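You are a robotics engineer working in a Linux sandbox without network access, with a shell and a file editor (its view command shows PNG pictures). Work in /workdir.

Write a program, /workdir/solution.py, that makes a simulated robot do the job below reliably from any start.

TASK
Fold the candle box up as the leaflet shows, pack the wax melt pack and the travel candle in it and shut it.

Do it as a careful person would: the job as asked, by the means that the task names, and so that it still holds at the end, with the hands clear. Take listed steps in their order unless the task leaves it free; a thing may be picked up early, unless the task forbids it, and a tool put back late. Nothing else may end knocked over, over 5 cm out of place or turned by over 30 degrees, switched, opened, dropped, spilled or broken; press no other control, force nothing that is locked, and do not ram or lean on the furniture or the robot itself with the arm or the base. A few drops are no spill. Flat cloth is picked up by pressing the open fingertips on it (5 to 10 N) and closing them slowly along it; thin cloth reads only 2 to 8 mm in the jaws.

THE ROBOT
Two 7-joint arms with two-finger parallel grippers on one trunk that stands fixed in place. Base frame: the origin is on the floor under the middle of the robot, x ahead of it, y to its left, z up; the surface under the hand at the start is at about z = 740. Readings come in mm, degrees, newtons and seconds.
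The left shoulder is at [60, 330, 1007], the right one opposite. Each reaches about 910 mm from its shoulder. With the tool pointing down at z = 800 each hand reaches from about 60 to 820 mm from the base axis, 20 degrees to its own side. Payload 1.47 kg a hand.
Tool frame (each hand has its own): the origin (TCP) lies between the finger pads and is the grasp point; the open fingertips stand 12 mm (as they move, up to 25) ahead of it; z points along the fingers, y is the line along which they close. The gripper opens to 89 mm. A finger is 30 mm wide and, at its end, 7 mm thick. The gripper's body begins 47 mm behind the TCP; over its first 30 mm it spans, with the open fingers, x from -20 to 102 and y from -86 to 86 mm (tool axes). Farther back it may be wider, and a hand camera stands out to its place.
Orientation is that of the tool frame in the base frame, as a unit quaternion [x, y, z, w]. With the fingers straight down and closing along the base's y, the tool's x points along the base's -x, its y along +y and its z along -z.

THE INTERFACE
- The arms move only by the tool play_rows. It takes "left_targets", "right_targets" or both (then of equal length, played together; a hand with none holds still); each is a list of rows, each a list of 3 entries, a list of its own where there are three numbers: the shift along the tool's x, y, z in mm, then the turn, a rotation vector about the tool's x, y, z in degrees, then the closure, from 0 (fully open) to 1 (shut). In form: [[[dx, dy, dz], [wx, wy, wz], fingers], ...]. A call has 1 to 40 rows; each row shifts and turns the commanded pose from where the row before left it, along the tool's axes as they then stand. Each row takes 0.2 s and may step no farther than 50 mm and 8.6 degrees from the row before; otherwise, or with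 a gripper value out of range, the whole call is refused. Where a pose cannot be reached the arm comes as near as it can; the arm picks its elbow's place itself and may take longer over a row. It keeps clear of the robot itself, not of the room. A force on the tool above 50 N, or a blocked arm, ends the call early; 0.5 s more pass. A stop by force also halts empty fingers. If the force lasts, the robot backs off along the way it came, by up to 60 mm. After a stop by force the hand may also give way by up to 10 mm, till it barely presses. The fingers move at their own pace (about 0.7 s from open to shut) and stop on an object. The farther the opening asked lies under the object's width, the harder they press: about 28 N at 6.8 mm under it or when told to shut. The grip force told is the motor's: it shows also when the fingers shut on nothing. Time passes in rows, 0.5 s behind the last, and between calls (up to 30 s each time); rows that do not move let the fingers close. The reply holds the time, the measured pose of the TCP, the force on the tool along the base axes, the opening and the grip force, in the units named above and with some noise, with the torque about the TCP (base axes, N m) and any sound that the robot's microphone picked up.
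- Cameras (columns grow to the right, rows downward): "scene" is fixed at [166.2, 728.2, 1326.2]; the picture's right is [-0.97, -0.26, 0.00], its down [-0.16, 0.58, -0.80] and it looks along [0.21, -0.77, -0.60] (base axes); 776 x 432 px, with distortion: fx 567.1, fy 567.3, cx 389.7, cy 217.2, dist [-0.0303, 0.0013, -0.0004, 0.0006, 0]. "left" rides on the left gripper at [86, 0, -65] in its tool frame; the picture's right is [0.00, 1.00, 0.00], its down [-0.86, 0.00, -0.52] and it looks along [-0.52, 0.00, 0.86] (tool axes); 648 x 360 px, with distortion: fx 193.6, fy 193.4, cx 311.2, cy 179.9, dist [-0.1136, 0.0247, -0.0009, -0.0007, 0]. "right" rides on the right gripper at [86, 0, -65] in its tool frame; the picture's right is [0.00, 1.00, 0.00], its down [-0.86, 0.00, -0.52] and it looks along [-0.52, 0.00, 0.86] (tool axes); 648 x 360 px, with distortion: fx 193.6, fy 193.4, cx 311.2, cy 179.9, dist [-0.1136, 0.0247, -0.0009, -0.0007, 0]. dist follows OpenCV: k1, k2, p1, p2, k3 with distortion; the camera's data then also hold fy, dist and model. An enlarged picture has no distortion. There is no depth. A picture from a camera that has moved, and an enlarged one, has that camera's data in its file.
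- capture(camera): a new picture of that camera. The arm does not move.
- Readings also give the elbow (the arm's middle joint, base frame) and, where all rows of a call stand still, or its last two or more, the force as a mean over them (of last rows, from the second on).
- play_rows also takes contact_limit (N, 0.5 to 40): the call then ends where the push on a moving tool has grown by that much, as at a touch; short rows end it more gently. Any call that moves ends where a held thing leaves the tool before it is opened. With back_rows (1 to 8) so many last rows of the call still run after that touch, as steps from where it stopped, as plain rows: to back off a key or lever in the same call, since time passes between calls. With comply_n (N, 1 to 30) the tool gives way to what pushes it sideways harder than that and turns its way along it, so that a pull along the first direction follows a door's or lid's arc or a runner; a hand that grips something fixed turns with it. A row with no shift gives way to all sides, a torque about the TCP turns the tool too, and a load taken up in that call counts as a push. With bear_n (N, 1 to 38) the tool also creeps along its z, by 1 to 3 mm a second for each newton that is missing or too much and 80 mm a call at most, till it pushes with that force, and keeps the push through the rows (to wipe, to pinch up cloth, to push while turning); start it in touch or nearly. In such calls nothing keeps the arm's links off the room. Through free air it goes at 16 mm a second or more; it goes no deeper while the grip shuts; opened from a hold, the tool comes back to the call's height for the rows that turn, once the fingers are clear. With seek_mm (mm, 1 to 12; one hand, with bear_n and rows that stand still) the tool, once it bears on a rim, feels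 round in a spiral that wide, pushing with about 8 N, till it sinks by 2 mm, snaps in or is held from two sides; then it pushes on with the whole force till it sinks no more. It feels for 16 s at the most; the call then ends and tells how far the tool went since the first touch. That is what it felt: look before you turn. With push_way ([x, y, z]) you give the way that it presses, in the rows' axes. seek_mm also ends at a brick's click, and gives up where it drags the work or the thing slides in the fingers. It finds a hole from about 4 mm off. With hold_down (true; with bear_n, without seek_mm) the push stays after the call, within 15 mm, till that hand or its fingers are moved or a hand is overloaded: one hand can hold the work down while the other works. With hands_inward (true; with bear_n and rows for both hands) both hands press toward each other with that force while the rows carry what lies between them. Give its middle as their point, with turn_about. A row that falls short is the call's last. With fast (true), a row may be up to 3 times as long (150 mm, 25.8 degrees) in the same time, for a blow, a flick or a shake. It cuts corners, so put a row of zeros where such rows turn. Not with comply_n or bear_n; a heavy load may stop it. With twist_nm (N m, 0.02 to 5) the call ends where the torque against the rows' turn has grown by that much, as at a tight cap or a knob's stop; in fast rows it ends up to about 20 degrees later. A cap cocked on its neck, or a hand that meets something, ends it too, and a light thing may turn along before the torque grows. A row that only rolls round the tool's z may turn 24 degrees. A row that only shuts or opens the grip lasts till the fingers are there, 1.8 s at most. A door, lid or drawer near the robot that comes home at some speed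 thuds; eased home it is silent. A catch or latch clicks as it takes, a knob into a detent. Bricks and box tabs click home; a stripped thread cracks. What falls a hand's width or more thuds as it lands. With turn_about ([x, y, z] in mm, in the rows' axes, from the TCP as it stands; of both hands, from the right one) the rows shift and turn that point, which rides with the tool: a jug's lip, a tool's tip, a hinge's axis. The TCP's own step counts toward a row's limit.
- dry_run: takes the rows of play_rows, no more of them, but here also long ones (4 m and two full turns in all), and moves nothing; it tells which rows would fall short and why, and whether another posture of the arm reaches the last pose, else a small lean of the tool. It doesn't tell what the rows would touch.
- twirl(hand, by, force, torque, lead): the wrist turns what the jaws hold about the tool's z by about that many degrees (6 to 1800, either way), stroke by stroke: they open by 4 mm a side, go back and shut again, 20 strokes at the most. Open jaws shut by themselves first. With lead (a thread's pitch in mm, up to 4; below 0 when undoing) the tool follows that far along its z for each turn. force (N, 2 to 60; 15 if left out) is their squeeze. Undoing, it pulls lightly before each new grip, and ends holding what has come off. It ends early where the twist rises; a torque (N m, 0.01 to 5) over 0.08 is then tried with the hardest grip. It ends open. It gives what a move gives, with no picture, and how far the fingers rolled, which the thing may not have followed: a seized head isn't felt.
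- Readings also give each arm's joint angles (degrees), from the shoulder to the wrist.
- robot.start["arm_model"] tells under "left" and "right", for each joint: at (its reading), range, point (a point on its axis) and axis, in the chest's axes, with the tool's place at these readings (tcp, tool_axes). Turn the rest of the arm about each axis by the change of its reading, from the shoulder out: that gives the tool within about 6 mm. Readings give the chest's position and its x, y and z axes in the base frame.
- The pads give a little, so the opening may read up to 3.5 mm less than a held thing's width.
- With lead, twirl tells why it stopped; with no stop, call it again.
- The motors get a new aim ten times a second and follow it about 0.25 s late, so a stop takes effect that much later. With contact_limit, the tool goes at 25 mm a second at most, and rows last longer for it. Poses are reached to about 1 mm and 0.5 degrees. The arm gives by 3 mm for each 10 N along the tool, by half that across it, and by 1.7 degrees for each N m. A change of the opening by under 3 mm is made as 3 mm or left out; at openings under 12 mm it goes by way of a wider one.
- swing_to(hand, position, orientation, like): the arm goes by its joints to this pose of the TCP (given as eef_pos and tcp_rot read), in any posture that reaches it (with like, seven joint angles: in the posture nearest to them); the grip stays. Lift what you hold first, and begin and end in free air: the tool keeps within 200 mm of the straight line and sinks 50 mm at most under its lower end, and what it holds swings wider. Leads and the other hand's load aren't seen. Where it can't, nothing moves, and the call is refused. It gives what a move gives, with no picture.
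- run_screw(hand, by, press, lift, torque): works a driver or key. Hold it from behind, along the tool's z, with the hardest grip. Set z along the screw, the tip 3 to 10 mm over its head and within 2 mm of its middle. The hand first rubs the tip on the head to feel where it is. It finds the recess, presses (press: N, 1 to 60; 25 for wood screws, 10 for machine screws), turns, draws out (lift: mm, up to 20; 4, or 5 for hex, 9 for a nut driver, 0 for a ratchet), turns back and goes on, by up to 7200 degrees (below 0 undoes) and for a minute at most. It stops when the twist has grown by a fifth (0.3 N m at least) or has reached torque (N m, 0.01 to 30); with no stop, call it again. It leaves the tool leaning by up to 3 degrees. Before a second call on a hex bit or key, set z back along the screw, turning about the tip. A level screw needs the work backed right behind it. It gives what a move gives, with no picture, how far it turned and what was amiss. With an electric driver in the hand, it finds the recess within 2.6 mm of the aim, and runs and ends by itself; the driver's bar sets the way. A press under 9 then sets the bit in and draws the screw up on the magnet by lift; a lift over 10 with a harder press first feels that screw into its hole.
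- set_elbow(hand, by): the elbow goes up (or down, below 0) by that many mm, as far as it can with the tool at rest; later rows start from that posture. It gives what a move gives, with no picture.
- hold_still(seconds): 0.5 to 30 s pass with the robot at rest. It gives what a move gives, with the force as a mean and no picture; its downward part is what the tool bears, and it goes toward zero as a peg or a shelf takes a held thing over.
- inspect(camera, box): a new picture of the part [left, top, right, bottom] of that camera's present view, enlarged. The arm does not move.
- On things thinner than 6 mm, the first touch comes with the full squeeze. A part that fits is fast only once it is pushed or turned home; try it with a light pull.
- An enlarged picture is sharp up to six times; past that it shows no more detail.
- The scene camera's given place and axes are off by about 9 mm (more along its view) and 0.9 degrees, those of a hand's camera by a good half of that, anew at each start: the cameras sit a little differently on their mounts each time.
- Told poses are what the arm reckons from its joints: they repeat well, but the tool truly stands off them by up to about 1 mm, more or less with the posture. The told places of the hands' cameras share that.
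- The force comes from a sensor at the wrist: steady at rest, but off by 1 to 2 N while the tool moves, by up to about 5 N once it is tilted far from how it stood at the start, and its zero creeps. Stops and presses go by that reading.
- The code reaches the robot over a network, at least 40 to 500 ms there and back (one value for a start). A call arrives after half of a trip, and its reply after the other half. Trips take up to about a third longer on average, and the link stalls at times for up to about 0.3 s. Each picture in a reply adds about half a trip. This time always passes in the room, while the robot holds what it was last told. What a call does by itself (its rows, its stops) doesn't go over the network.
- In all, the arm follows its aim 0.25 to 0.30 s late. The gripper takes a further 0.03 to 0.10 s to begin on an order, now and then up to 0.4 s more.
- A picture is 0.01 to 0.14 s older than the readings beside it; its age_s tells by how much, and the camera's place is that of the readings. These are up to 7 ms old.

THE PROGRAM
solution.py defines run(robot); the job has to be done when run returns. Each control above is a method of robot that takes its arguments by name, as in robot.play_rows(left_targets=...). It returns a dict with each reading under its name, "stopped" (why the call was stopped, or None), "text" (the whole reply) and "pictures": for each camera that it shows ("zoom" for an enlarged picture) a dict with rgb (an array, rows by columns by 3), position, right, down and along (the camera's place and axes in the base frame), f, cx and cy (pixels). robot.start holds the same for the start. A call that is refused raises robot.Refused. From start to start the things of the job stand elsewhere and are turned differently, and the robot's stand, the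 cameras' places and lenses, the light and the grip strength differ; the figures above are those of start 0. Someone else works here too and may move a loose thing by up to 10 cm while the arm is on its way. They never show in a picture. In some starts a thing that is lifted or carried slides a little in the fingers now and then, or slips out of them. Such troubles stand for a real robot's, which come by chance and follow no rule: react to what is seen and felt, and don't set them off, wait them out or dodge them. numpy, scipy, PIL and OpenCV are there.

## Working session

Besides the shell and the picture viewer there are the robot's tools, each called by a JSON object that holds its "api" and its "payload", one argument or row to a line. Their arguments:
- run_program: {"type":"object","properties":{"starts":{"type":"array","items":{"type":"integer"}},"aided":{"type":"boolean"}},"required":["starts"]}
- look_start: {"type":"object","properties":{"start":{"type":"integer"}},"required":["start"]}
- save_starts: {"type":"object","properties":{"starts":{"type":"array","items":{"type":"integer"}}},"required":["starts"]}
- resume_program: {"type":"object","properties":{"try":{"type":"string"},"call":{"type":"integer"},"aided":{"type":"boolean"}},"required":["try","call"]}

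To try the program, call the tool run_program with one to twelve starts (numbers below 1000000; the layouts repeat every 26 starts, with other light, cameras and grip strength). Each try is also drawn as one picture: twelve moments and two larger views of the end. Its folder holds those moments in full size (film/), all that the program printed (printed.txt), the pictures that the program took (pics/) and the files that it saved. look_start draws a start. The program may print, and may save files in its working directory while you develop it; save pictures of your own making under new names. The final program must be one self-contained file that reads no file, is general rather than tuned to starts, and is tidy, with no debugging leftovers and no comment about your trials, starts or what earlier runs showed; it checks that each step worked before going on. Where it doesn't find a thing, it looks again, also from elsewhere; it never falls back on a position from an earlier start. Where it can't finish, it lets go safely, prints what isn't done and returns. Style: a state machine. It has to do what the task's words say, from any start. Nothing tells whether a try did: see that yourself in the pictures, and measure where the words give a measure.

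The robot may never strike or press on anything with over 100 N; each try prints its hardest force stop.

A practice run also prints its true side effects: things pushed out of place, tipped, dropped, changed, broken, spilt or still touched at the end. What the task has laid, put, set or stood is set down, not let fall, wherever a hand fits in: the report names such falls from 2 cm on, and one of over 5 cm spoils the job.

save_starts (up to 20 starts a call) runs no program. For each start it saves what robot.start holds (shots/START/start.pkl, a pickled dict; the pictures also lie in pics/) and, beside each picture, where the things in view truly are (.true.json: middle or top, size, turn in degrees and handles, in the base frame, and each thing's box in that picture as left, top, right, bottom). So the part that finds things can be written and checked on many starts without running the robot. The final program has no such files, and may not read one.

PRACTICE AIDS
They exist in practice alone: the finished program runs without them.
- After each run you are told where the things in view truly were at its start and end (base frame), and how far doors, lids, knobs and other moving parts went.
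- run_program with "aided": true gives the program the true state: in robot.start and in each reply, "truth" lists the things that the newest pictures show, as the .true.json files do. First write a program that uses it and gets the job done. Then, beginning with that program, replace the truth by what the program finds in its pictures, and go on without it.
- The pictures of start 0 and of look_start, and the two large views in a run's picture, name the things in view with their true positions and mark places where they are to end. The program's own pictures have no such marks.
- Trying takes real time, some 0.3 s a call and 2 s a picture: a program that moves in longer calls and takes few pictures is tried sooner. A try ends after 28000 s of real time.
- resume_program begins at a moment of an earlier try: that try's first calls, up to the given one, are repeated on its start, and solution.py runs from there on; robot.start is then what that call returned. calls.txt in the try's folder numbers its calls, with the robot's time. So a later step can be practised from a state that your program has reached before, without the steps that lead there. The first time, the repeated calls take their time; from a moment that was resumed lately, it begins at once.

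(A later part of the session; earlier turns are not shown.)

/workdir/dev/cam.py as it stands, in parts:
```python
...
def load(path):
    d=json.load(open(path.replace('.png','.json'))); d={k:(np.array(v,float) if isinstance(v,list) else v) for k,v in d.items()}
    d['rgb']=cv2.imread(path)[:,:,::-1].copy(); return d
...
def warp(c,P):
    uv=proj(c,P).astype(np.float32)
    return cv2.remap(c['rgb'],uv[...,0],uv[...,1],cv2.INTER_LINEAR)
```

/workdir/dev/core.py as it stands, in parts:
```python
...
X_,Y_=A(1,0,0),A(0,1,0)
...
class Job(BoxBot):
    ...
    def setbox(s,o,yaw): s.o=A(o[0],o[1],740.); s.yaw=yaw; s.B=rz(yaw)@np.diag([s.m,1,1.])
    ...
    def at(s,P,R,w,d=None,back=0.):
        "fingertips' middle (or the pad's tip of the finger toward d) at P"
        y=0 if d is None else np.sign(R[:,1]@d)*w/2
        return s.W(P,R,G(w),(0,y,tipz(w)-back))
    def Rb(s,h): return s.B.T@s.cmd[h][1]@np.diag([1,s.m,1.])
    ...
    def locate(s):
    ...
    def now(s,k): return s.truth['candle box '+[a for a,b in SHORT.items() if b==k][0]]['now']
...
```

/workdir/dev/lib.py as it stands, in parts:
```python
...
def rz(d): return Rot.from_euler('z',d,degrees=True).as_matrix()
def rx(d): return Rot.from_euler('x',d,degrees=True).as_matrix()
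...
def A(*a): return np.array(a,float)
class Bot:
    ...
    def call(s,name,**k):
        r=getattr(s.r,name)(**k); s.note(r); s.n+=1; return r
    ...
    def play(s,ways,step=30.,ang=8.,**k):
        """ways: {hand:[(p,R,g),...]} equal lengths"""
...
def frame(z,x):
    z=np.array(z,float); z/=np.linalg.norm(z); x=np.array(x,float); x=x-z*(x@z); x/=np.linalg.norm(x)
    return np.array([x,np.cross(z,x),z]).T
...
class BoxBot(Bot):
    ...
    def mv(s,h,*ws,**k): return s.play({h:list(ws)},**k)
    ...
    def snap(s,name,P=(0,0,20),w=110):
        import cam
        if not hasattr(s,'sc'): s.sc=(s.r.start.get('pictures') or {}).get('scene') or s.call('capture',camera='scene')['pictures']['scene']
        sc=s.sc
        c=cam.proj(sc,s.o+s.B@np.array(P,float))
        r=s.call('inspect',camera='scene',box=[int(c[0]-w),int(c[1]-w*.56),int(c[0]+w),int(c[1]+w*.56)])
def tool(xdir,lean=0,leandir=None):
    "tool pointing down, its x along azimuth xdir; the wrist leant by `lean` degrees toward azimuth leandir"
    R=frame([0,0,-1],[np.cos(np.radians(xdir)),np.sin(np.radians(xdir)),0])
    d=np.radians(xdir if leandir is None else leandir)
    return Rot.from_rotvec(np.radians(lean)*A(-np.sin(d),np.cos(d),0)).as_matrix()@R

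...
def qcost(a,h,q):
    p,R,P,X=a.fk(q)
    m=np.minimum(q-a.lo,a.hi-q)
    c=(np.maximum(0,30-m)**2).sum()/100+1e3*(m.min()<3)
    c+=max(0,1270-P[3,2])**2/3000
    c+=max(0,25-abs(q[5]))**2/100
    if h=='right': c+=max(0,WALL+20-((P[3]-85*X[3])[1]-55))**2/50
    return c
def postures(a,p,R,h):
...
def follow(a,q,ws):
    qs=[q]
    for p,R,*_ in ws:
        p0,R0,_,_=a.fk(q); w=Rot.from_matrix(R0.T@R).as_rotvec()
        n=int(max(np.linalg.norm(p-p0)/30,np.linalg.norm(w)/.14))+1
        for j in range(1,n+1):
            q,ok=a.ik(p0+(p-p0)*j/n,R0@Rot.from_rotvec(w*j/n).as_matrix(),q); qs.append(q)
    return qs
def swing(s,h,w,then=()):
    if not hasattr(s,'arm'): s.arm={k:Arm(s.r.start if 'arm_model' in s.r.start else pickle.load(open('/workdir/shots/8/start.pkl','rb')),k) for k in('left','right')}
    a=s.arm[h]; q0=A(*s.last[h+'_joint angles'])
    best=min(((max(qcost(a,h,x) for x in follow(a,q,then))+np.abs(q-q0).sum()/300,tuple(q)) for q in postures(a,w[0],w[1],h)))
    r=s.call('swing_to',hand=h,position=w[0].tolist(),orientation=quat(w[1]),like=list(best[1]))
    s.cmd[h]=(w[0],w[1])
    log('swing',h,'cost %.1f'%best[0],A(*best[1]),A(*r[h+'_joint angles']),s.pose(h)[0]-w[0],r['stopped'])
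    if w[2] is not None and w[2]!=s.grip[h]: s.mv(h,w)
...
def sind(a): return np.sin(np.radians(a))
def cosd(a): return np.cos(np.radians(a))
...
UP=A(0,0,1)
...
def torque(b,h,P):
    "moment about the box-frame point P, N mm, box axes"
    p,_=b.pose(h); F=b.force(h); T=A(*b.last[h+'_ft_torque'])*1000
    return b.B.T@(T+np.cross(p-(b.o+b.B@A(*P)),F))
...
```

View /workdir/runs/045_start8/pics/188_zoom.png

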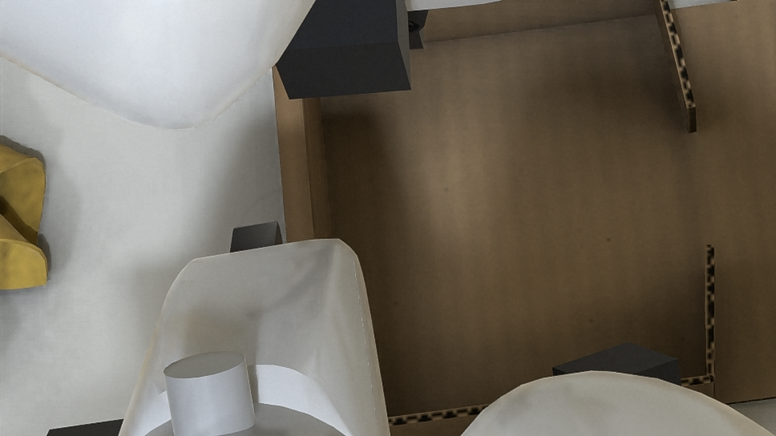

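View /tmp/l2.png

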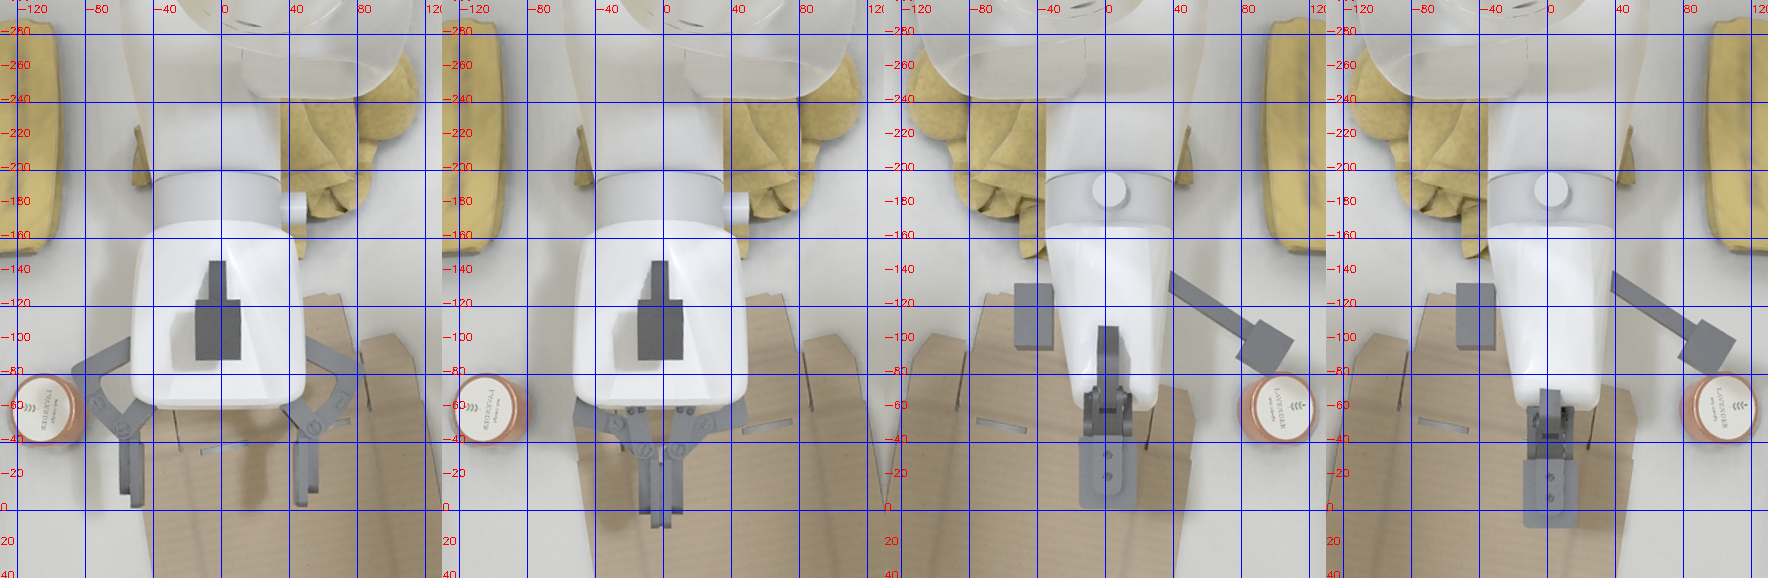

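```bash
cd /workdir; ls runs/*/pics/*zoom*.png | head -30; python - <<'E'
import pickle
d=pickle.load(open('dev/trueposes.pkl','rb')); print(type(d)); print(d[8] if 8 in d else d)
E
ls runs/003*/pics runs/004*/pics runs/005*/pics
```

```text
runs/003_start3/pics/001_zoom.png
runs/003_start3/pics/002_zoom.png
runs/003_start3/pics/003_zoom.png
runs/003_start3/pics/004_zoom.png
runs/003_start3/pics/005_zoom.png
runs/004_start11/pics/003_zoom.png
runs/004_start11/pics/004_zoom.png
runs/004_start11/pics/005_zoom.png
runs/004_start11/pics/008_zoom.png
runs/004_start11/pics/011_zoom.png
runs/005_start8/pics/008_zoom.png
runs/005_start8/pics/009_zoom.png
runs/005_start8/pics/013_zoom.png
runs/005_start8/pics/017_zoom.png
runs/005_start8/pics/018_zoom.png
runs/005_start8/pics/024_zoom.png
runs/005_start8/pics/025_zoom.png
runs/005_start8/pics/029_zoom.png
runs/005_start8/pics/033_zoom.png
runs/005_start8/pics/034_zoom.png
runs/006_start8/pics/027_zoom.png
runs/007_start8/pics/032_zoom.png
runs/008_start8/pics/023_zoom.png
runs/009_start8/pics/026_zoom.png
runs/010_start8/pics/035_zoom.png
runs/015_start8/pics/016_zoom.png
runs/015_start8/pics/021_zoom.png
runs/018_start8/pics/038_zoom.png
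runs/018_start8/pics/045_zoom.png
runs/020_start8/pics/021_zoom.png
<class 'list'>
[(array([324.98764435, 135.2407052 , 740.        ]), np.float64(-172.0311469698795)), (array([427.99075625, 169.71320745, 740.        ]), np.float64(177.14552138623924)), (array([404.19275326,  38.22434299, 740.        ]), np.float64(15.008574548952646)), (array([426.36032821,  49.37454774, 740.        ]), np.float64(174.3083828429535)), (array([485.42715927, 121.0994    , 740.        ]), np.float64(-1.9037776021121782)), (array([420.01993581, 139.63761414, 740.        ]), np.float64(-151.59562313500095)), (array([455.46922426, -67.94542665, 740.        ]), np.float64(143.97975372670356)), (array([318.87169285, 142.97946467, 740.        ]), np.float64(-165.56138750147696)), (array([436.00413629,  -4.30922893, 740.        ]), np.float64(169.5797063988625)), (array([361.63929376,  -6.86180894, 740.        ]), np.float64(165.42789051096054)), (array([364.99325732, 158.89075184, 740.        ]), np.float64(-149.09923702074445)), (array([426.73211368,  67.55143096, 740.        ]), np.float64(-176.36326824702212)), (array([350.57610129, 172.98705054, 740.        ]), np.float64(-171.86117156380053)), (array([384.24602749,  92.6914239 , 740.        ]), np.float64(173.93330840793283)), (array([449.29457759,  88.2149407 , 740.        ]), np.float64(-167.60200405523582)), (array([451.92131323,  96.37425862, 740.        ]), np.float64(163.9272714186889)), (array([500.07709534,  71.09501634, 740.        ]), np.float64(167.71597570641012)), (array([496.18779029,  75.69675015, 740.        ]), np.float64(165.7724539872721)), (array([399.6006648, 144.4590188, 740.       ]), np.float64(156.877867289092)), (array([325.72829833, 112.37271125, 740.        ]), np.float64(-146.31700947965854)), (array([421.82344456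,  11.95428491, 740.        ]), np.float64(5.3539526860114925)), (array([457.32432411,  13.36783238, 740.        ]), np.float64(163.6838464231589)), (array([497.96163267,  95.78410968, 740.        ]), np.float64(146.69502276990292)), (array([359.33846673,  73.97774861, 740.        ]), np.float64(171.87379813230996)), (array([554.17099593,  69.38164428, 740.        ]), np.float64(148.02674009383725)), (array([381.05022751,  40.339646  , 740.        ]), np.float64(19.183883392965914))]
runs/003_start3/pics:
000_left.json
000_left.png
000_right.json
000_right.png
000_scene.json
000_scene.png
001_zoom.json
001_zoom.png
002_zoom.json
002_zoom.png
003_zoom.json
003_zoom.png
004_zoom.json
004_zoom.png
005_zoom.json
005_zoom.png

runs/004_start11/pics:
000_left.json
000_left.png
000_right.json
000_right.png
000_scene.json
000_scene.png
003_zoom.json
003_zoom.png
004_zoom.json
004_zoom.png
005_zoom.json
005_zoom.png
008_zoom.json
008_zoom.png
010_scene.json
010_scene.png
011_zoom.json
011_zoom.png

runs/005_start8/pics:
000_left.json
000_left.png
000_right.json
000_right.png
000_scene.json
000_scene.png
008_zoom.json
008_zoom.png
009_zoom.json
009_zoom.png
013_zoom.json
013_zoom.png
017_zoom.json
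017_zoom.png
018_zoom.json
018_zoom.png
024_zoom.json
024_zoom.png
025_zoom.json
025_zoom.png
029_zoom.json
029_zoom.png
033_zoom.json
033_zoom.png
034_zoom.json
034_zoom.png
```

```bash
cd /workdir; python - <<'E'
import glob
from PIL import Image
fs=sorted(glob.glob('runs/003*/pics/*zoom.png')+glob.glob('runs/004*/pics/*zoom.png'))
W=480; ims=[Image.open(f).convert('RGB') for f in fs]; ims=[i.resize((W,int(W*i.height/i.width))) for i in ims]; H=min(330,max(i.height for i in ims))
S=Image.new('RGB',(W*3,H*4))
for k,i in enumerate(ims): S.paste(i,(k%3*W,k//3*H))
S.save('/tmp/sheet.png'); print(fs)
E
```

```text
['runs/003_start3/pics/001_zoom.png', 'runs/003_start3/pics/002_zoom.png', 'runs/003_start3/pics/003_zoom.png', 'runs/003_start3/pics/004_zoom.png', 'runs/003_start3/pics/005_zoom.png', 'runs/004_start11/pics/003_zoom.png', 'runs/004_start11/pics/004_zoom.png', 'runs/004_start11/pics/005_zoom.png', 'runs/004_start11/pics/008_zoom.png', 'runs/004_start11/pics/011_zoom.png']
```

View /tmp/sheet.png

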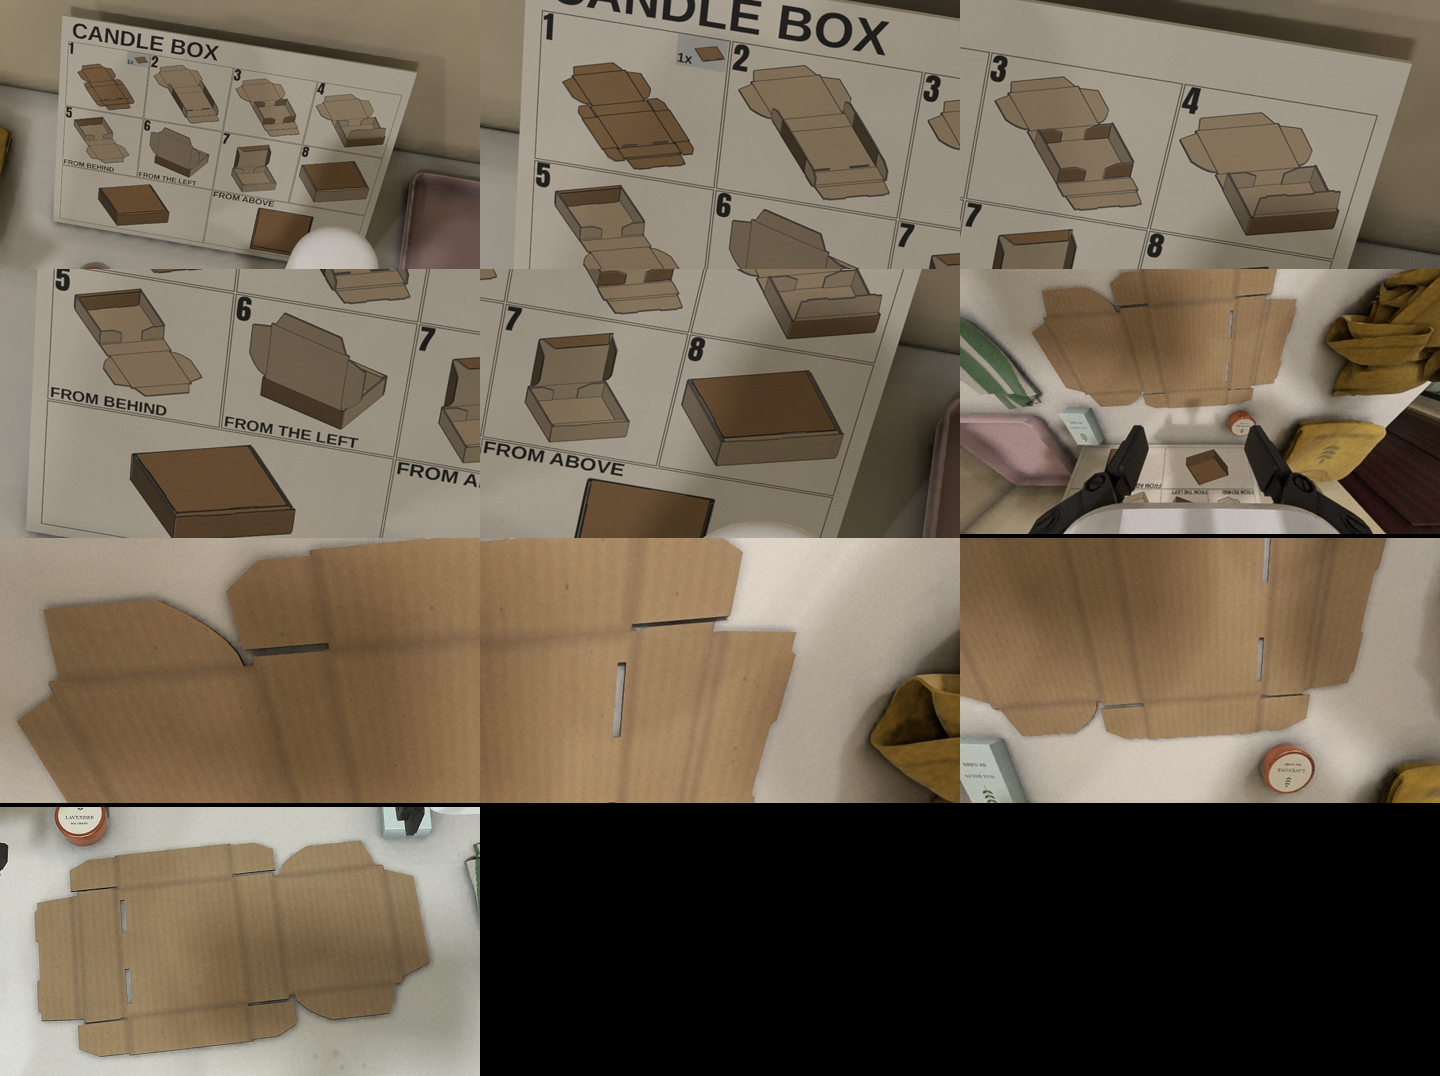

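```bash
cd /workdir; python - <<'E'
import sys; sys.path.insert(0,'dev')
from lib import *; import cam
o,yaw=pickle.load(open('dev/trueposes.pkl','rb'))[11]
c=cam.load('runs/004_start11/pics/011_zoom.png')
k=3.5
Y,X=np.meshgrid(np.arange(-160,260,1/k),np.arange(-120,120,1/k))
P=np.stack([X,Y,np.full_like(X,2.6)],-1)@rz(yaw).T+o
im=cam.warp(c,P)[:,:,::-1].copy()
for y in range(-160,260,20):
    cv2.line(im,(int((y+160)*k),0),(int((y+160)*k),im.shape[0]),(255,0,0),1); cv2.putText(im,str(y),(int((y+160)*k)+2,12),0,.4,(0,0,255))
for x in range(-120,120,20):
    cv2.line(im,(0,int((x+120)*k)),(im.shape[1],int((x+120)*k)),(255,0,0),1); cv2.putText(im,str(x),(2,int((x+120)*k)+12),0,.4,(0,0,255))
cv2.imwrite('/tmp/v.png',im)
E
```

```text
(no output)
```

View /tmp/v.png

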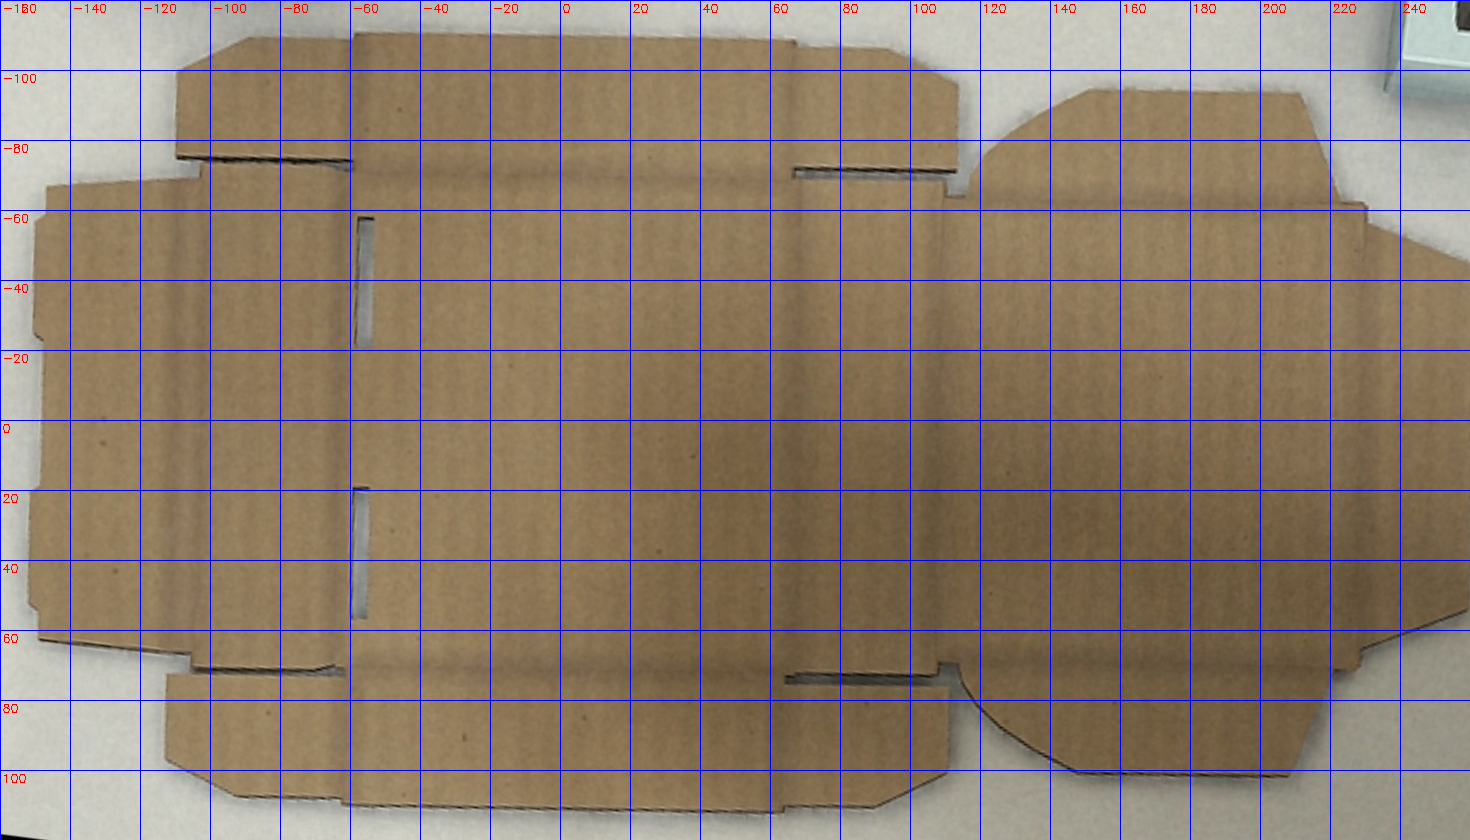

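```bash
cd /workdir
cat > dev/lid.py <<'E'
from core import *
def lidframe(a,b=0.):
    return A(0,64+39*cosd(a),1.3+39*sind(a)),A(0,cosd(a+b),sind(a+b)),A(0,-sind(a+b),cosd(a+b))
def back_wall(s,peak=92,wait=5):
    F=s.F; R=tool(90,48,-90); H=A(0,64,1.3); u=-R[:,2]
    def P(w,back=0,tau=0,dz=0):
        T=rx(-tau); return s.at(H+T@(A(69,28,17)+back*u-H)+dz*UP,T@R,w)
    s.swing(F,P(30,110),[P(30),P(0,0,45),P(0,0,90)])
    s.mv(F,P(30,55)); s.mv(F,P(30),step=12); s.mv(F,P(0),P(0)); s.st('grabbed %.1f'%s.last[F+'_grip_width'])
    for a,b in((0,30),(30,60),(60,peak)):
        s.mv(F,*[P(0,0,t,-1) for t in np.linspace(a,b,8)[1:]]); s.st('tilt %d M=%s'%(b,torque(s,F,H)))
    s.call('hold_still',seconds=wait); s.st('held M=%s'%torque(s,F,H))
    s.mv(F,*[P(0,0,t,-1) for t in np.linspace(peak,0,18)],P(0,0,0,-3)); s.st('back wall')
    return P
def wing(s,sg,a,peak=108,wait=2):
    K=s.K; B,e,n=lidframe(a)
    def P(w,th=0,back=0):
        d=cosd(th)*sg*X_+sind(th)*n; u=cosd(15)*e+sind(15)*d
        return s.at(B+sg*64.4*X_+80*e+22*d+back*u,frame(-u,d),w)
    return P
def fold_wing(s,sg,a,peak=108,wait=2,first=False):
    K=s.K; P=wing(s,sg,a)
    if first: s.swing(K,P(60,0,100),[P(60),P(60,60),P(60,peak)])
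    else: s.mv(K,P(60,0,100))
    s.mv(K,P(60,0,10),step=20); s.mv(K,P(0),P(0),P(0)); s.st('pinch %.1f'%s.last[K+'_grip_width'])
    B,e,n=lidframe(a)
    for x,y in((0,20),(20,60),(60,peak)):
        s.mv(K,*[P(0,t) for t in np.arange(y,x,-6)[::-1]]); s.st('roll %d M=%.0f'%(y,torque(s,K,B+sg*64.4*X_)@e))
    s.call('hold_still',seconds=wait); s.st('held M=%.0f'%(torque(s,K,B+sg*64.4*X_)@e))
    s.mv(K,*[P(0,t) for t in np.linspace(peak,60,8)],*[P(30,60)]*3,P(30,60,100)); s.st('wing')
def fold_flap(s,a,peak=100,wait=2):
    K=s.K
    def P(w,th=0,back=0):
        B,e,n=lidframe(a-.15*th); u=cosd(th)*e+sind(th)*n
        return s.at(B+118*e+(8+back)*u,frame(-u,-X_),w)
    s.mv(K,P(60,0,90)); s.mv(K,P(60,0,10),step=20); s.mv(K,P(0),P(0),P(0)); s.st('pinch %.1f'%s.last[K+'_grip_width'])
    s.mv(K,*[P(0,t) for t in np.linspace(0,peak,17)]); s.st('flap peak'); s.call('hold_still',seconds=wait)
    s.mv(K,*[P(0,t) for t in np.linspace(peak,52,8)],*[P(40,52)]*3,P(40,52,80)); s.st('flap')
E
cat > solution.py <<'E'
import sys; sys.path.insert(0,'/workdir/dev')
from lid import *
def run(robot):
    s=Job(robot); s.setbox((433,25),183); F,K=s.F,s.K
    s.mv(K,s.at([0,200,250],tool(180),60)); s.locate(); s.st('begin')
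    P=back_wall(s); s.snap('a',(0,80,60),130); s.locate()
    a=s.now('BW')+.7*s.now('LID')
    fold_wing(s,-1,a,first=True); a=s.now('BW')+.7*s.now('LID')
    W=wing(s,-1,a); s.mv(K,W(60,90,100))
    W=wing(s,1,a); s.mv(K,W(60,90,100),W(60,45,100))
    fold_wing(s,1,a); a=s.now('BW')+.7*s.now('LID'); s.snap('a',(0,80,60),130)
    fold_flap(s,a); s.snap('a',(0,80,60),130); s.st('end')
E
python - <<'E'
import sys; sys.path.insert(0,'/workdir/dev')
import os; os.chdir('/tmp')
from lid import *
st=pickle.load(open('/workdir/shots/8/start.pkl','rb'))
class R: start=st
s=Job(R); s.setbox((433,25),183)
Rr=tool(90,48,-90); H=A(0,64,1.3); u=-Rr[:,2]
def P(w,back=0,tau=0,dz=0):
    T=rx(-tau); return s.at(H+T@(A(69,28,17)+back*u-H)+dz*UP,T@Rr,w)
def best(h,w,then):
    a=s.arm[h]; c=sorted((max(qcost(a,h,x) for x in follow(a,q,then)),tuple(q)) for q in postures(a,w[0],w[1],h))
    qs=follow(a,A(*c[0][1]),then); print(h,round(c[0][0],1),qs[0],qs[-1],np.min(qs,0),np.max(qs,0))
best('left',P(30,110),[P(30),P(0,0,45),P(0,0,90)])
W=wing(s,-1,50); V=wing(s,1,50)
best('right',W(60,0,100),[W(0),W(0,55),W(0,108),W(0,90,100),V(0,90,100),V(0,45,100),V(0,0,100),V(0),V(0,55),V(0,108)])
E
```

```text
left 5.1 [   0.3   -8.4   20.6  156.3   83.8   45.9 -136.3] [ 60.6  51.9   0.8  71.  -17.6  96.  -21.4] [   0.3   -8.4    0.8   71.   -17.6   12.8 -154.4] [ 60.6  51.9  30.8 156.3 105.9  96.  -21.1]
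right 657.7 [ 31.6  31.1 -40.   94.7  52.9  92.4 -30.3] [ 67.  -11.1 -43.7 147.   28.7  39.9 -75.1] [  31.6  -65.8  -72.9   94.7  -14.7   -0.8 -164.4] [ 78.6  32.3 -27.  176.8  58.   92.4 -30.3]
```

```bash
cd /workdir; python - <<'E'
import json,glob
import numpy as np
rows=[]
for i in range(26):
    T={}
    for f in glob.glob(f'shots/{i}/pics/*.true.json'):
        for t in json.load(open(f))['things']: T[t['name']]=t
    ts=T['yellow t-shirt']['centre']; edge=ts[0]-140; ry=ts[1]-350
    w=T['wax melt pack']; c=T['travel candle']; b=T['candle box']
    print(i,'edge',edge,'room_y',ry,'wax',w['centre'][0]-edge,w['centre'][1]-ry,w['yaw'],'candle',c['centre'][0]-edge,c['centre'][1]-ry,'box',b['centre'][0]-edge,b['centre'][1]-ry,b['yaw'])
print(T.keys())
E
```

```text
Traceback (most recent call last):
  File "<stdin>", line 8, in <module>
KeyError: 'yellow t-shirt'
```

```bash
cd /workdir; python - <<'E'
import json,glob
import numpy as np
names=set()
for i in range(26):
    T={}
    for f in glob.glob(f'shots/{i}/pics/*.true.json'):
        for t in json.load(open(f))['things']: T[t['name']]=t
    names|=set(T)
    ts=T.get('yellow t-shirt',{'centre':[140,350]})['centre']; edge=ts[0]-140; ry=ts[1]-350
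    w=T.get('wax melt pack'); c=T.get('travel candle'); b=T['candle box']
    print(i,'edge',edge,'room_y',ry,'wax',w and (w['centre'][0]-edge,w['centre'][1]-ry,w['yaw']),'candle',c and (c['centre'][0]-edge,c['centre'][1]-ry),'box',b['centre'][0]-edge,b['centre'][1]-ry,b['yaw'])
print([n for n in names if 'candle box' not in n])
E
```

```text
0 edge 0 room_y 0 wax (508.0, -74.0, -130.0) candle (535.0, 172.0) box 325.0 135.0 -172.0
1 edge 250.0 room_y 86.0 wax (289.0, -155.0, -20.0) candle (315.0, 107.0) box 178.0 84.0 177.0
2 edge 250.0 room_y -14.0 wax (302.0, -217.0, 91.0) candle (303.0, 88.0) box 154.0 52.0 15.0
3 edge 300.0 room_y -64.0 wax (308.0, -164.0, -159.0) candle (307.0, 98.0) box 126.0 113.0 174.0
4 edge 300.0 room_y 86.0 wax (305.0, -186.0, 6.0) candle (323.0, 90.0) box 186.0 35.0 -2.0
5 edge 250.0 room_y 36.0 wax (343.0, -225.0, -172.0) candle (341.0, 134.0) box 170.0 104.0 -152.0
6 edge 300.0 room_y -64.0 wax (318.0, -133.0, 29.0) candle (313.0, 135.0) box 155.0 -4.0 144.0
7 edge 200.0 room_y 86.0 wax (322.0, -119.0, 166.0) candle (317.0, 131.0) box 119.0 57.0 -166.0
8 edge 300.0 room_y -64.0 wax (310.0, -152.0, 137.0) candle (317.0, 137.0) box 136.0 60.0 170.0
9 edge 0 room_y 0 wax (560.0, -187.0, 152.0) candle (579.0, 110.0) box 362.0 -7.0 165.0
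10 edge 250.0 room_y 86.0 wax (317.0, -198.0, 60.0) candle (325.0, 125.0) box 115.0 73.0 -149.0
11 edge 0 room_y 0 wax (583.0, -178.0, -92.0) candle (569.0, 170.0) box 427.0 68.0 -176.0
12 edge 200.0 room_y 86.0 wax (339.0, -168.0, 172.0) candle (320.0, 87.0) box 151.0 87.0 -172.0
13 edge 200.0 room_y 86.0 wax (332.0, -194.0, 26.0) candle (348.0, 118.0) box 184.0 7.0 174.0
14 edge 300.0 room_y 86.0 wax (325.0, -191.0, -19.0) candle (326.0, 90.0) box 149.0 2.0 -168.0
15 edge 300.0 room_y -14.0 wax (288.0, -167.0, -165.0) candle (329.0, 162.0) box 152.0 110.0 164.0
16 edge 350.0 room_y 36.0 wax (338.0, -162.0, 0.0) candle (333.0, 128.0) box 150.0 35.0 168.0
17 edge 0 room_y 0 wax (678.0, -72.0, 152.0) candle (679.0, 178.0) box 496.0 76.0 166.0
18 edge 250.0 room_y 86.0 wax (293.0, -135.0, 14.0) candle (318.0, 120.0) box 150.0 59.0 157.0
19 edge 200.0 room_y 36.0 wax (323.0, -157.0, -86.0) candle (333.0, 108.0) box 126.0 76.0 -146.0
20 edge 0 room_y 0 wax (611.0, -189.0, -74.0) candle (589.0, 127.0) box 422.0 12.0 5.0
21 edge 300.0 room_y -14.0 wax (315.0, -208.0, -176.0) candle (310.0, 108.0) box 157.0 27.0 164.0
22 edge 0 room_y 0 wax (613.0, -71.0, 13.0) candle (621.0, 241.0) box 498.0 96.0 147.0
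23 edge 250.0 room_y -14.0 wax (305.0, -193.0, 23.0) candle (308.0, 103.0) box 109.0 88.0 172.0
24 edge 350.0 room_y 86.0 wax (292.0, -189.0, -30.0) candle (326.0, 126.0) box 204.0 -17.0 148.0
25 edge 250.0 room_y -14.0 wax (302.0, -122.0, -45.0) candle (317.0, 156.0) box 131.0 54.0 19.0
['towel', 'folded yellow t-shirt', 'travel candle', 'box leaflet', 'yellow t-shirt', 'wax melt pack']
```

```bash
cd /workdir; cat > /tmp/reach.py <<'E'
import sys; sys.path.insert(0,'/workdir/dev')
import os; os.chdir('/tmp')
from lid import *
import lib
st=pickle.load(open('/workdir/shots/8/start.pkl','rb'))
class R: start=st
s=Job(R)
def best(h,ws):
    a=s.arm[h]; w=ws[0]; c=sorted((max(qcost(a,h,x) for x in follow(a,q,ws)),tuple(q)) for q in postures(a,w[0],w[1],h))
    if not c: return 'none'
    qs=np.array(follow(a,A(*c[0][1]),ws)); return '%.0f J4<%.0f J6>%.0f J7 %.0f..%.0f'%(c[0][0],qs[:,3].max(),qs[:,5].min(),qs[:,6].min(),qs[:,6].max())
H=A(0,-65,0)
def Wg(sg,tilt,a,th,back=0):
    T=rx(tilt); B,e,n=lidframe(a); d=cosd(th)*sg*X_+sind(th)*n; u=cosd(10)*e+sind(10)*d
    return s.at(H+T@(B+sg*64.4*X_+80*e+22*d+back*u-H),T@frame(-u,d),0)
def Fw(tilt,cam=180,back=0):
    T=rx(tilt); return s.at(H+T@(A(0,-60.5,18+back)-H),T@tool(cam),0)
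for edge,ry_ in((200,36),(200,86),(250,-14),(300,-64),(350,86)):
  for dx,yaw in((135,180),(180,180),(180,200)):
    s.setbox((edge+dx,ry_+30),yaw); lib.WALL=ry_-580
    print(edge,ry_,dx,yaw,'F',best('left',[Fw(0,180,80),Fw(0),Fw(45)]),'| far',best('right',[Wg(-1,45,0,0,90),Wg(-1,45,0,0),Wg(-1,0,90,0),Wg(-1,0,90,55),Wg(-1,0,90,108),Wg(-1,0,55,60,90)]),'| near',best('right',[Wg(1,20,50,0,90),Wg(1,20,50,0),Wg(1,20,50,55),Wg(1,20,50,108)]))
E
time python /tmp/reach.py
```

```text
200 36 135 180 F 1 J4<160 J6>28 J7 -64..4 | far 0 J4<134 J6>53 J7 -59..35 | near 4 J4<164 J6>36 J7 -149..-51
200 36 180 180 F 0 J4<152 J6>25 J7 -63..14 | far 0 J4<126 J6>56 J7 -61..32 | near 2 J4<159 J6>34 J7 -156..-52
200 36 180 200 F 1 J4<163 J6>16 J7 -66..24 | far 0 J4<105 J6>58 J7 -72..19 | near 42 J4<155 J6>34 J7 -170..-60
200 86 135 180 F 1 J4<162 J6>37 J7 -64..-7 | far 0 J4<131 J6>52 J7 -53..36 | near 1 J4<155 J6>39 J7 -154..-55
200 86 180 180 F 0 J4<155 J6>26 J7 -52..-2 | far 0 J4<122 J6>54 J7 -56..36 | near 0 J4<152 J6>30 J7 -149..-42
200 86 180 200 F 2 J4<165 J6>18 J7 -66..41 | far 1 J4<98 J6>62 J7 -69..20 | near 47 J4<149 J6>32 J7 -171..-55
250 -14 135 180 F 0 J4<148 J6>26 J7 -60..34 | far 0 J4<127 J6>56 J7 -66..28 | near 3 J4<165 J6>34 J7 -153..-53
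250 -14 180 180 F 0 J4<140 J6>25 J7 -56..33 | far 0 J4<117 J6>58 J7 -67..24 | near 1 J4<160 J6>30 J7 -151..-48
250 -14 180 200 F 0 J4<152 J6>24 J7 -57..30 | far 1 J4<106 J6>56 J7 -80..10 | near 26 J4<151 J6>37 J7 -167..-66
300 -64 135 180 F 0 J4<136 J6>26 J7 -53..33 | far 0 J4<117 J6>56 J7 -72..20 | near 2 J4<163 J6>34 J7 -143..-49
300 -64 180 180 F 0 J4<129 J6>26 J7 -48..32 | far 0 J4<106 J6>58 J7 -71..19 | near 1 J4<156 J6>31 J7 -152..-53
300 -64 180 200 F 0 J4<139 J6>21 J7 -54..43 | far 6 J4<104 J6>55 J7 -87..4 | near 9 J4<144 J6>43 J7 -162..-76
350 86 135 180 F 0 J4<136 J6>29 J7 -53..19 | far 5 J4<99 J6>61 J7 -59..31 | near 0 J4<140 J6>26 J7 -149..-37
350 86 180 180 F 0 J4<125 J6>35 J7 -51..13 | far 18 J4<87 J6>58 J7 -64..35 | near 1 J4<133 J6>28 J7 -152..-45
350 86 180 200 F 0 J4<138 J6>25 J7 -54..35 | far none | near 172 J4<123 J6>43 J7 -143..-46
real	0m10.252s
user	0m10.358s
sys	0m0.040s
```

```bash
cd /workdir; cat > dev/lid.py <<'E'
from core import *
HF=A(0,-65,0)
def lidframe(a,b=0.,tilt=0.):
    T=rx(tilt); return HF+T@(A(0,64+39*cosd(a),1.3+39*sind(a))-HF),T@A(0,cosd(a+b),sind(a+b)),T@A(0,-sind(a+b),cosd(a+b))
def Fw(s,w,tilt=0,back=0,dz=0):
    T=rx(tilt); return s.at(HF+T@(A(20,-60.5,16+back)-HF)+dz*UP,T@tool(180),w)
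def Wg(s,sg,w,tilt,a,th=0,back=0):
    B,e,n=lidframe(a,0,tilt); d=cosd(th)*sg*X_+sind(th)*n; u=cosd(10)*e+sind(10)*d
    return s.at(B+sg*64.4*X_+80*e+22*d+back*u,frame(-u,d),w)
def lidnow(s): return s.now('BW')+.7*s.now('LID')
def roll(s,sg,tilt,a,peak=106,wait=2):
    K=s.K; B,e,n=lidframe(a,0,tilt); P=lambda w,t,back=0: Wg(s,sg,w,tilt,a,t,back)
    for x,y in((0,20),(20,60),(60,peak)):
        s.mv(K,*[P(0,t) for t in np.arange(y,x,-6)[::-1]]); s.st('roll %d M=%.0f'%(y,torque(s,K,B+sg*64.4*X_)@e))
    s.call('hold_still',seconds=wait); s.st('held M=%.0f'%(torque(s,K,B+sg*64.4*X_)@e))
    s.mv(K,*[P(0,t) for t in np.linspace(peak,58,8)],*[P(30,58)]*3,P(30,58,90)); s.st('wing')
def lid_stage(s):
    F,K=s.F,s.K
    s.swing(F,Fw(s,34,0,100),[Fw(s,0),Fw(s,0,45)])
    s.mv(F,Fw(s,34,0,40)); s.mv(F,Fw(s,34),step=12); s.mv(F,Fw(s,0),Fw(s,0)); s.st('grabbed %.1f'%s.last[F+'_grip_width'])
    s.mv(F,*[Fw(s,0,t) for t in np.arange(5,46,5)]); s.st('tilted')
    P=lambda *a: Wg(s,-1,*a)
    s.swing(K,P(60,43,0,0,90),[P(0,45,0),P(0,0,92),P(0,20,52),P(0,20,52,55),P(0,20,52,106)])
    s.mv(K,P(60,43,0,0,10),step=20); s.mv(K,*[P(0,43,0)]*3); s.st('pinch %.1f'%s.last[K+'_grip_width'])
    def both(t0,a0,t1,a1,n):
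        q=list(zip(np.linspace(t0,t1,n+1),np.linspace(a0,a1,n+1)))[1:]
        s.play({F:[Fw(s,0,t) for t,a in q],K:[P(0,t,a) for t,a in q]}); s.st('both %d %d M=%.0f'%(t1,a1,torque(s,F,HF+rx(t1)@A(0,129,1.3))[0]))
    both(45,0,25,20,5); both(25,20,5,55,7); both(5,55,5,92,8); s.call('hold_still',seconds=3); s.st('held')
    both(5,92,20,53,8); roll(s,-1,20,53); a=lidnow(s)
    s.mv(K,P(60,20,a,90,90),Wg(s,1,60,20,a,90,90),Wg(s,1,60,20,a,45,90),Wg(s,1,60,20,a,0,90))
    s.mv(K,Wg(s,1,60,20,a,0,10),step=20); s.mv(K,*[Wg(s,1,0,20,a)]*3); s.st('pinch %.1f'%s.last[K+'_grip_width'])
    roll(s,1,20,a); a=lidnow(s); s.snap('a',(0,80,80),130)
    def Q(w,tilt,a,th=0,back=0):
        B,e,n=lidframe(a,0,tilt); u=cosd(th)*e+sind(th)*n
        return s.at(B+118*e+(8+back)*u,frame(-u,-X_),w)
    s.mv(K,Wg(s,1,60,20,a,90,90),Q(60,20,a,0,55)); s.mv(K,Q(60,20,a,0,10),step=20); s.mv(K,*[Q(0,20,a)]*3); s.st('pinch %.1f'%s.last[K+'_grip_width'])
    q=np.linspace(20,0,6)[1:]; s.play({F:[Fw(s,0,t) for t in q],K:[Q(0,t,a,20-t) for t in q]})
    s.mv(F,*[Fw(s,34)]*3,Fw(s,34,0,60),s.at(A(20,-220,150),tool(180),34)); s.st('F off')
    C=lambda w,th,back=0: Q(w,0,np.interp(th,[20,100],[a,18]),th,back)
    s.mv(K,*[C(0,t) for t in np.linspace(20,100,14)]); s.st('flap peak'); s.call('hold_still',seconds=2)
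    s.mv(K,*[Q(0,0,x,t) for x,t in zip(np.linspace(18,a,9),np.linspace(100,54,9))],*[Q(40,0,a,54)]*3,Q(40,0,a,54,70)); s.st('flap')
    s.snap('a',(0,80,80),130)
E
cat > solution.py <<'E'
import sys; sys.path.insert(0,'/workdir/dev')
from lid import *
def run(robot):
    s=Job(robot); s.setbox((433,25),183); F,K=s.F,s.K
    s.mv(K,s.at([0,200,220],s.Rb(K),60)); s.locate(); s.st('begin')
    lid_stage(s)
E
```

```text
(no output)
```

{"api": "resume_program", "payload": {
  "try": "045_start8",
  "call": 149,
  "aided": true
}}

```text
start 8: the program ran to its end; ended at 478 s after 40 calls; force stops 0; side effects: none; picture: runs/046_start8/film.png
truly, at the start (base frame, mm): candle box middle [436.0, -4.0, 741.0], turned 170.0 degrees; wax melt pack middle [610.0, -216.0, 752.0], turned 137.0 degrees; candle box inside top [436.0, -6.0, 743.0], turned 170.0 degrees; travel candle middle [617.0, 73.0, 754.0], turned -82.0 degrees; candle box lid middle [407.0, -164.0, 741.0], turned to -0.0 degrees (shut 90.0, open 0.0); candle box lid flap middle [393.0, -237.0, 741.0], turned to 0.0 degrees (shut 90.0, open 0.0); candle box left lid wing middle [484.0, -181.0, 741.0], turned to 0.0 degrees (shut 90.0, open 0.0); candle box right lid wing middle [329.0, -152.0, 741.0], turned to 0.0 degrees (shut 90.0, open 0.0); candle box back wall middle [421.0, -87.0, 741.0], turned to -0.0 degrees (shut 90.0, open 0.0); candle box left back ear middle [508.0, -102.0, 741.0], turned to 0.0 degrees (shut 90.0, open 0.0); yellow t-shirt middle [440.0, 286.0, 768.0], its own corners (two of the hem, then the upper outer ends) [[377.0, 304.0, 742.0], [406.0, 217.0, 742.0], [436.0, 190.0, 741.0], [396.0, 368.0, 741.0]], the middle of its top edge [540.0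, 265.0, 742.0], 20% lying open; candle box right back ear middle [334.0, -70.0, 741.0], turned to 0.0 degrees (shut 90.0, open 0.0); candle box inner wall middle [459.0, 123.0, 741.0], turned to 0.0 degrees (shut 90.0, open 0.0); candle box wall top middle [455.0, 101.0, 741.0], turned to 0.0 degrees (shut 90.0, open 0.0); candle box right front ear middle [364.0, 95.0, 741.0], turned to -0.0 degrees (shut 90.0, open 0.0); candle box front wall middle [451.0, 78.0, 741.0], turned to -0.0 degrees (shut 90.0, open 0.0)
truly, at the end (base frame, mm): candle box middle [431.0, 23.0, 742.0], turned -177.0 degrees; wax melt pack middle [610.0, -216.0, 752.0], turned 137.0 degrees; candle box inside top [432.0, 21.0, 743.0], turned -177.0 degrees; travel candle middle [617.0, 73.0, 754.0], turned -82.0 degrees; candle box lid flap middle [442.0, -148.0, 867.0], turned to 52.0 degrees (shut 90.0, open 0.0); candle box lid middle [440.0, -112.0, 807.0], turned to 16.2 degrees (shut 90.0, open 0.0); candle box left lid wing middle [511.0, -100.0, 817.0], turned to 59.1 degrees (shut 90.0, open 0.0); candle box right lid wing middle [367.0, -109.0, 817.0], turned to 59.2 degrees (shut 90.0, open 0.0); yellow t-shirt middle [440.0, 284.0, 766.0], its own corners (two of the hem, then the upper outer ends) [[376.0, 304.0, 742.0], [406.0, 216.0, 742.0], [438.0, 189.0, 741.0], [396.0, 368.0, 741.0]], the middle of its top edge [540.0, 265.0, 742.0], 21% lying open; candle box wall top middle [428.0, 84.0, 781.0], turned to 86.4 degrees (shut 90.0, open 0.0); candle box back wall middle [436.0, -57.0, 752.0], turned to 33.0 degrees (shut 90.0, open 0.0); candle box left back ear middle [482.0, -37.0, 761.0], turned to 82.7 degrees (shut 90.0, open 0.0); candle box right back ear middle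 [388.0, -43.0, 761.0], turned to 82.9 degrees (shut 90.0, open 0.0); candle box front wall middle [428.0, 87.0, 761.0], turned to 89.2 degrees (shut 90.0, open 0.0); candle box right front ear middle [383.0, 81.0, 761.0], turned to 89.5 degrees (shut 90.0, open 0.0); candle box inner wall middle [428.0, 80.0, 762.0], turned to 92.5 degrees (shut 90.0, open 0.0)
truly, parts that move: candle box lid turns from 90 (shut) to 0 (open) degrees: -0 at the start, -1.8 to 33.5 on the way, 16.2 at the end; candle box lid flap turns from 90 (shut) to 0 (open) degrees: 0 at the start, -2.7 to 93.9 on the way, 52 at the end; candle box left lid wing turns from 90 (shut) to 0 (open) degrees: 0 at the start, -2.5 to 105.4 on the way, 59.1 at the end; candle box right lid wing turns from 90 (shut) to 0 (open) degrees: 0 at the start, 0 to 105.5 on the way, 59.2 at the end; candle box back wall turns from 90 (shut) to 0 (open) degrees: -0 at the start, -22.2 to 77.3 on the way, 33 at the end; candle box left back ear turns from 90 (shut) to 0 (open) degrees: 0 at the start, 0 to 88.3 on the way, 82.7 at the end; candle box right back ear turns from 90 (shut) to 0 (open) degrees: 0 at the start, 0 to 88.3 on the way, 82.9 at the end; candle box inner wall turns from 90 (shut) to 0 (open) degrees: 0 at the start, 0 to 122.2 on the way, 92.5 at the end
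```

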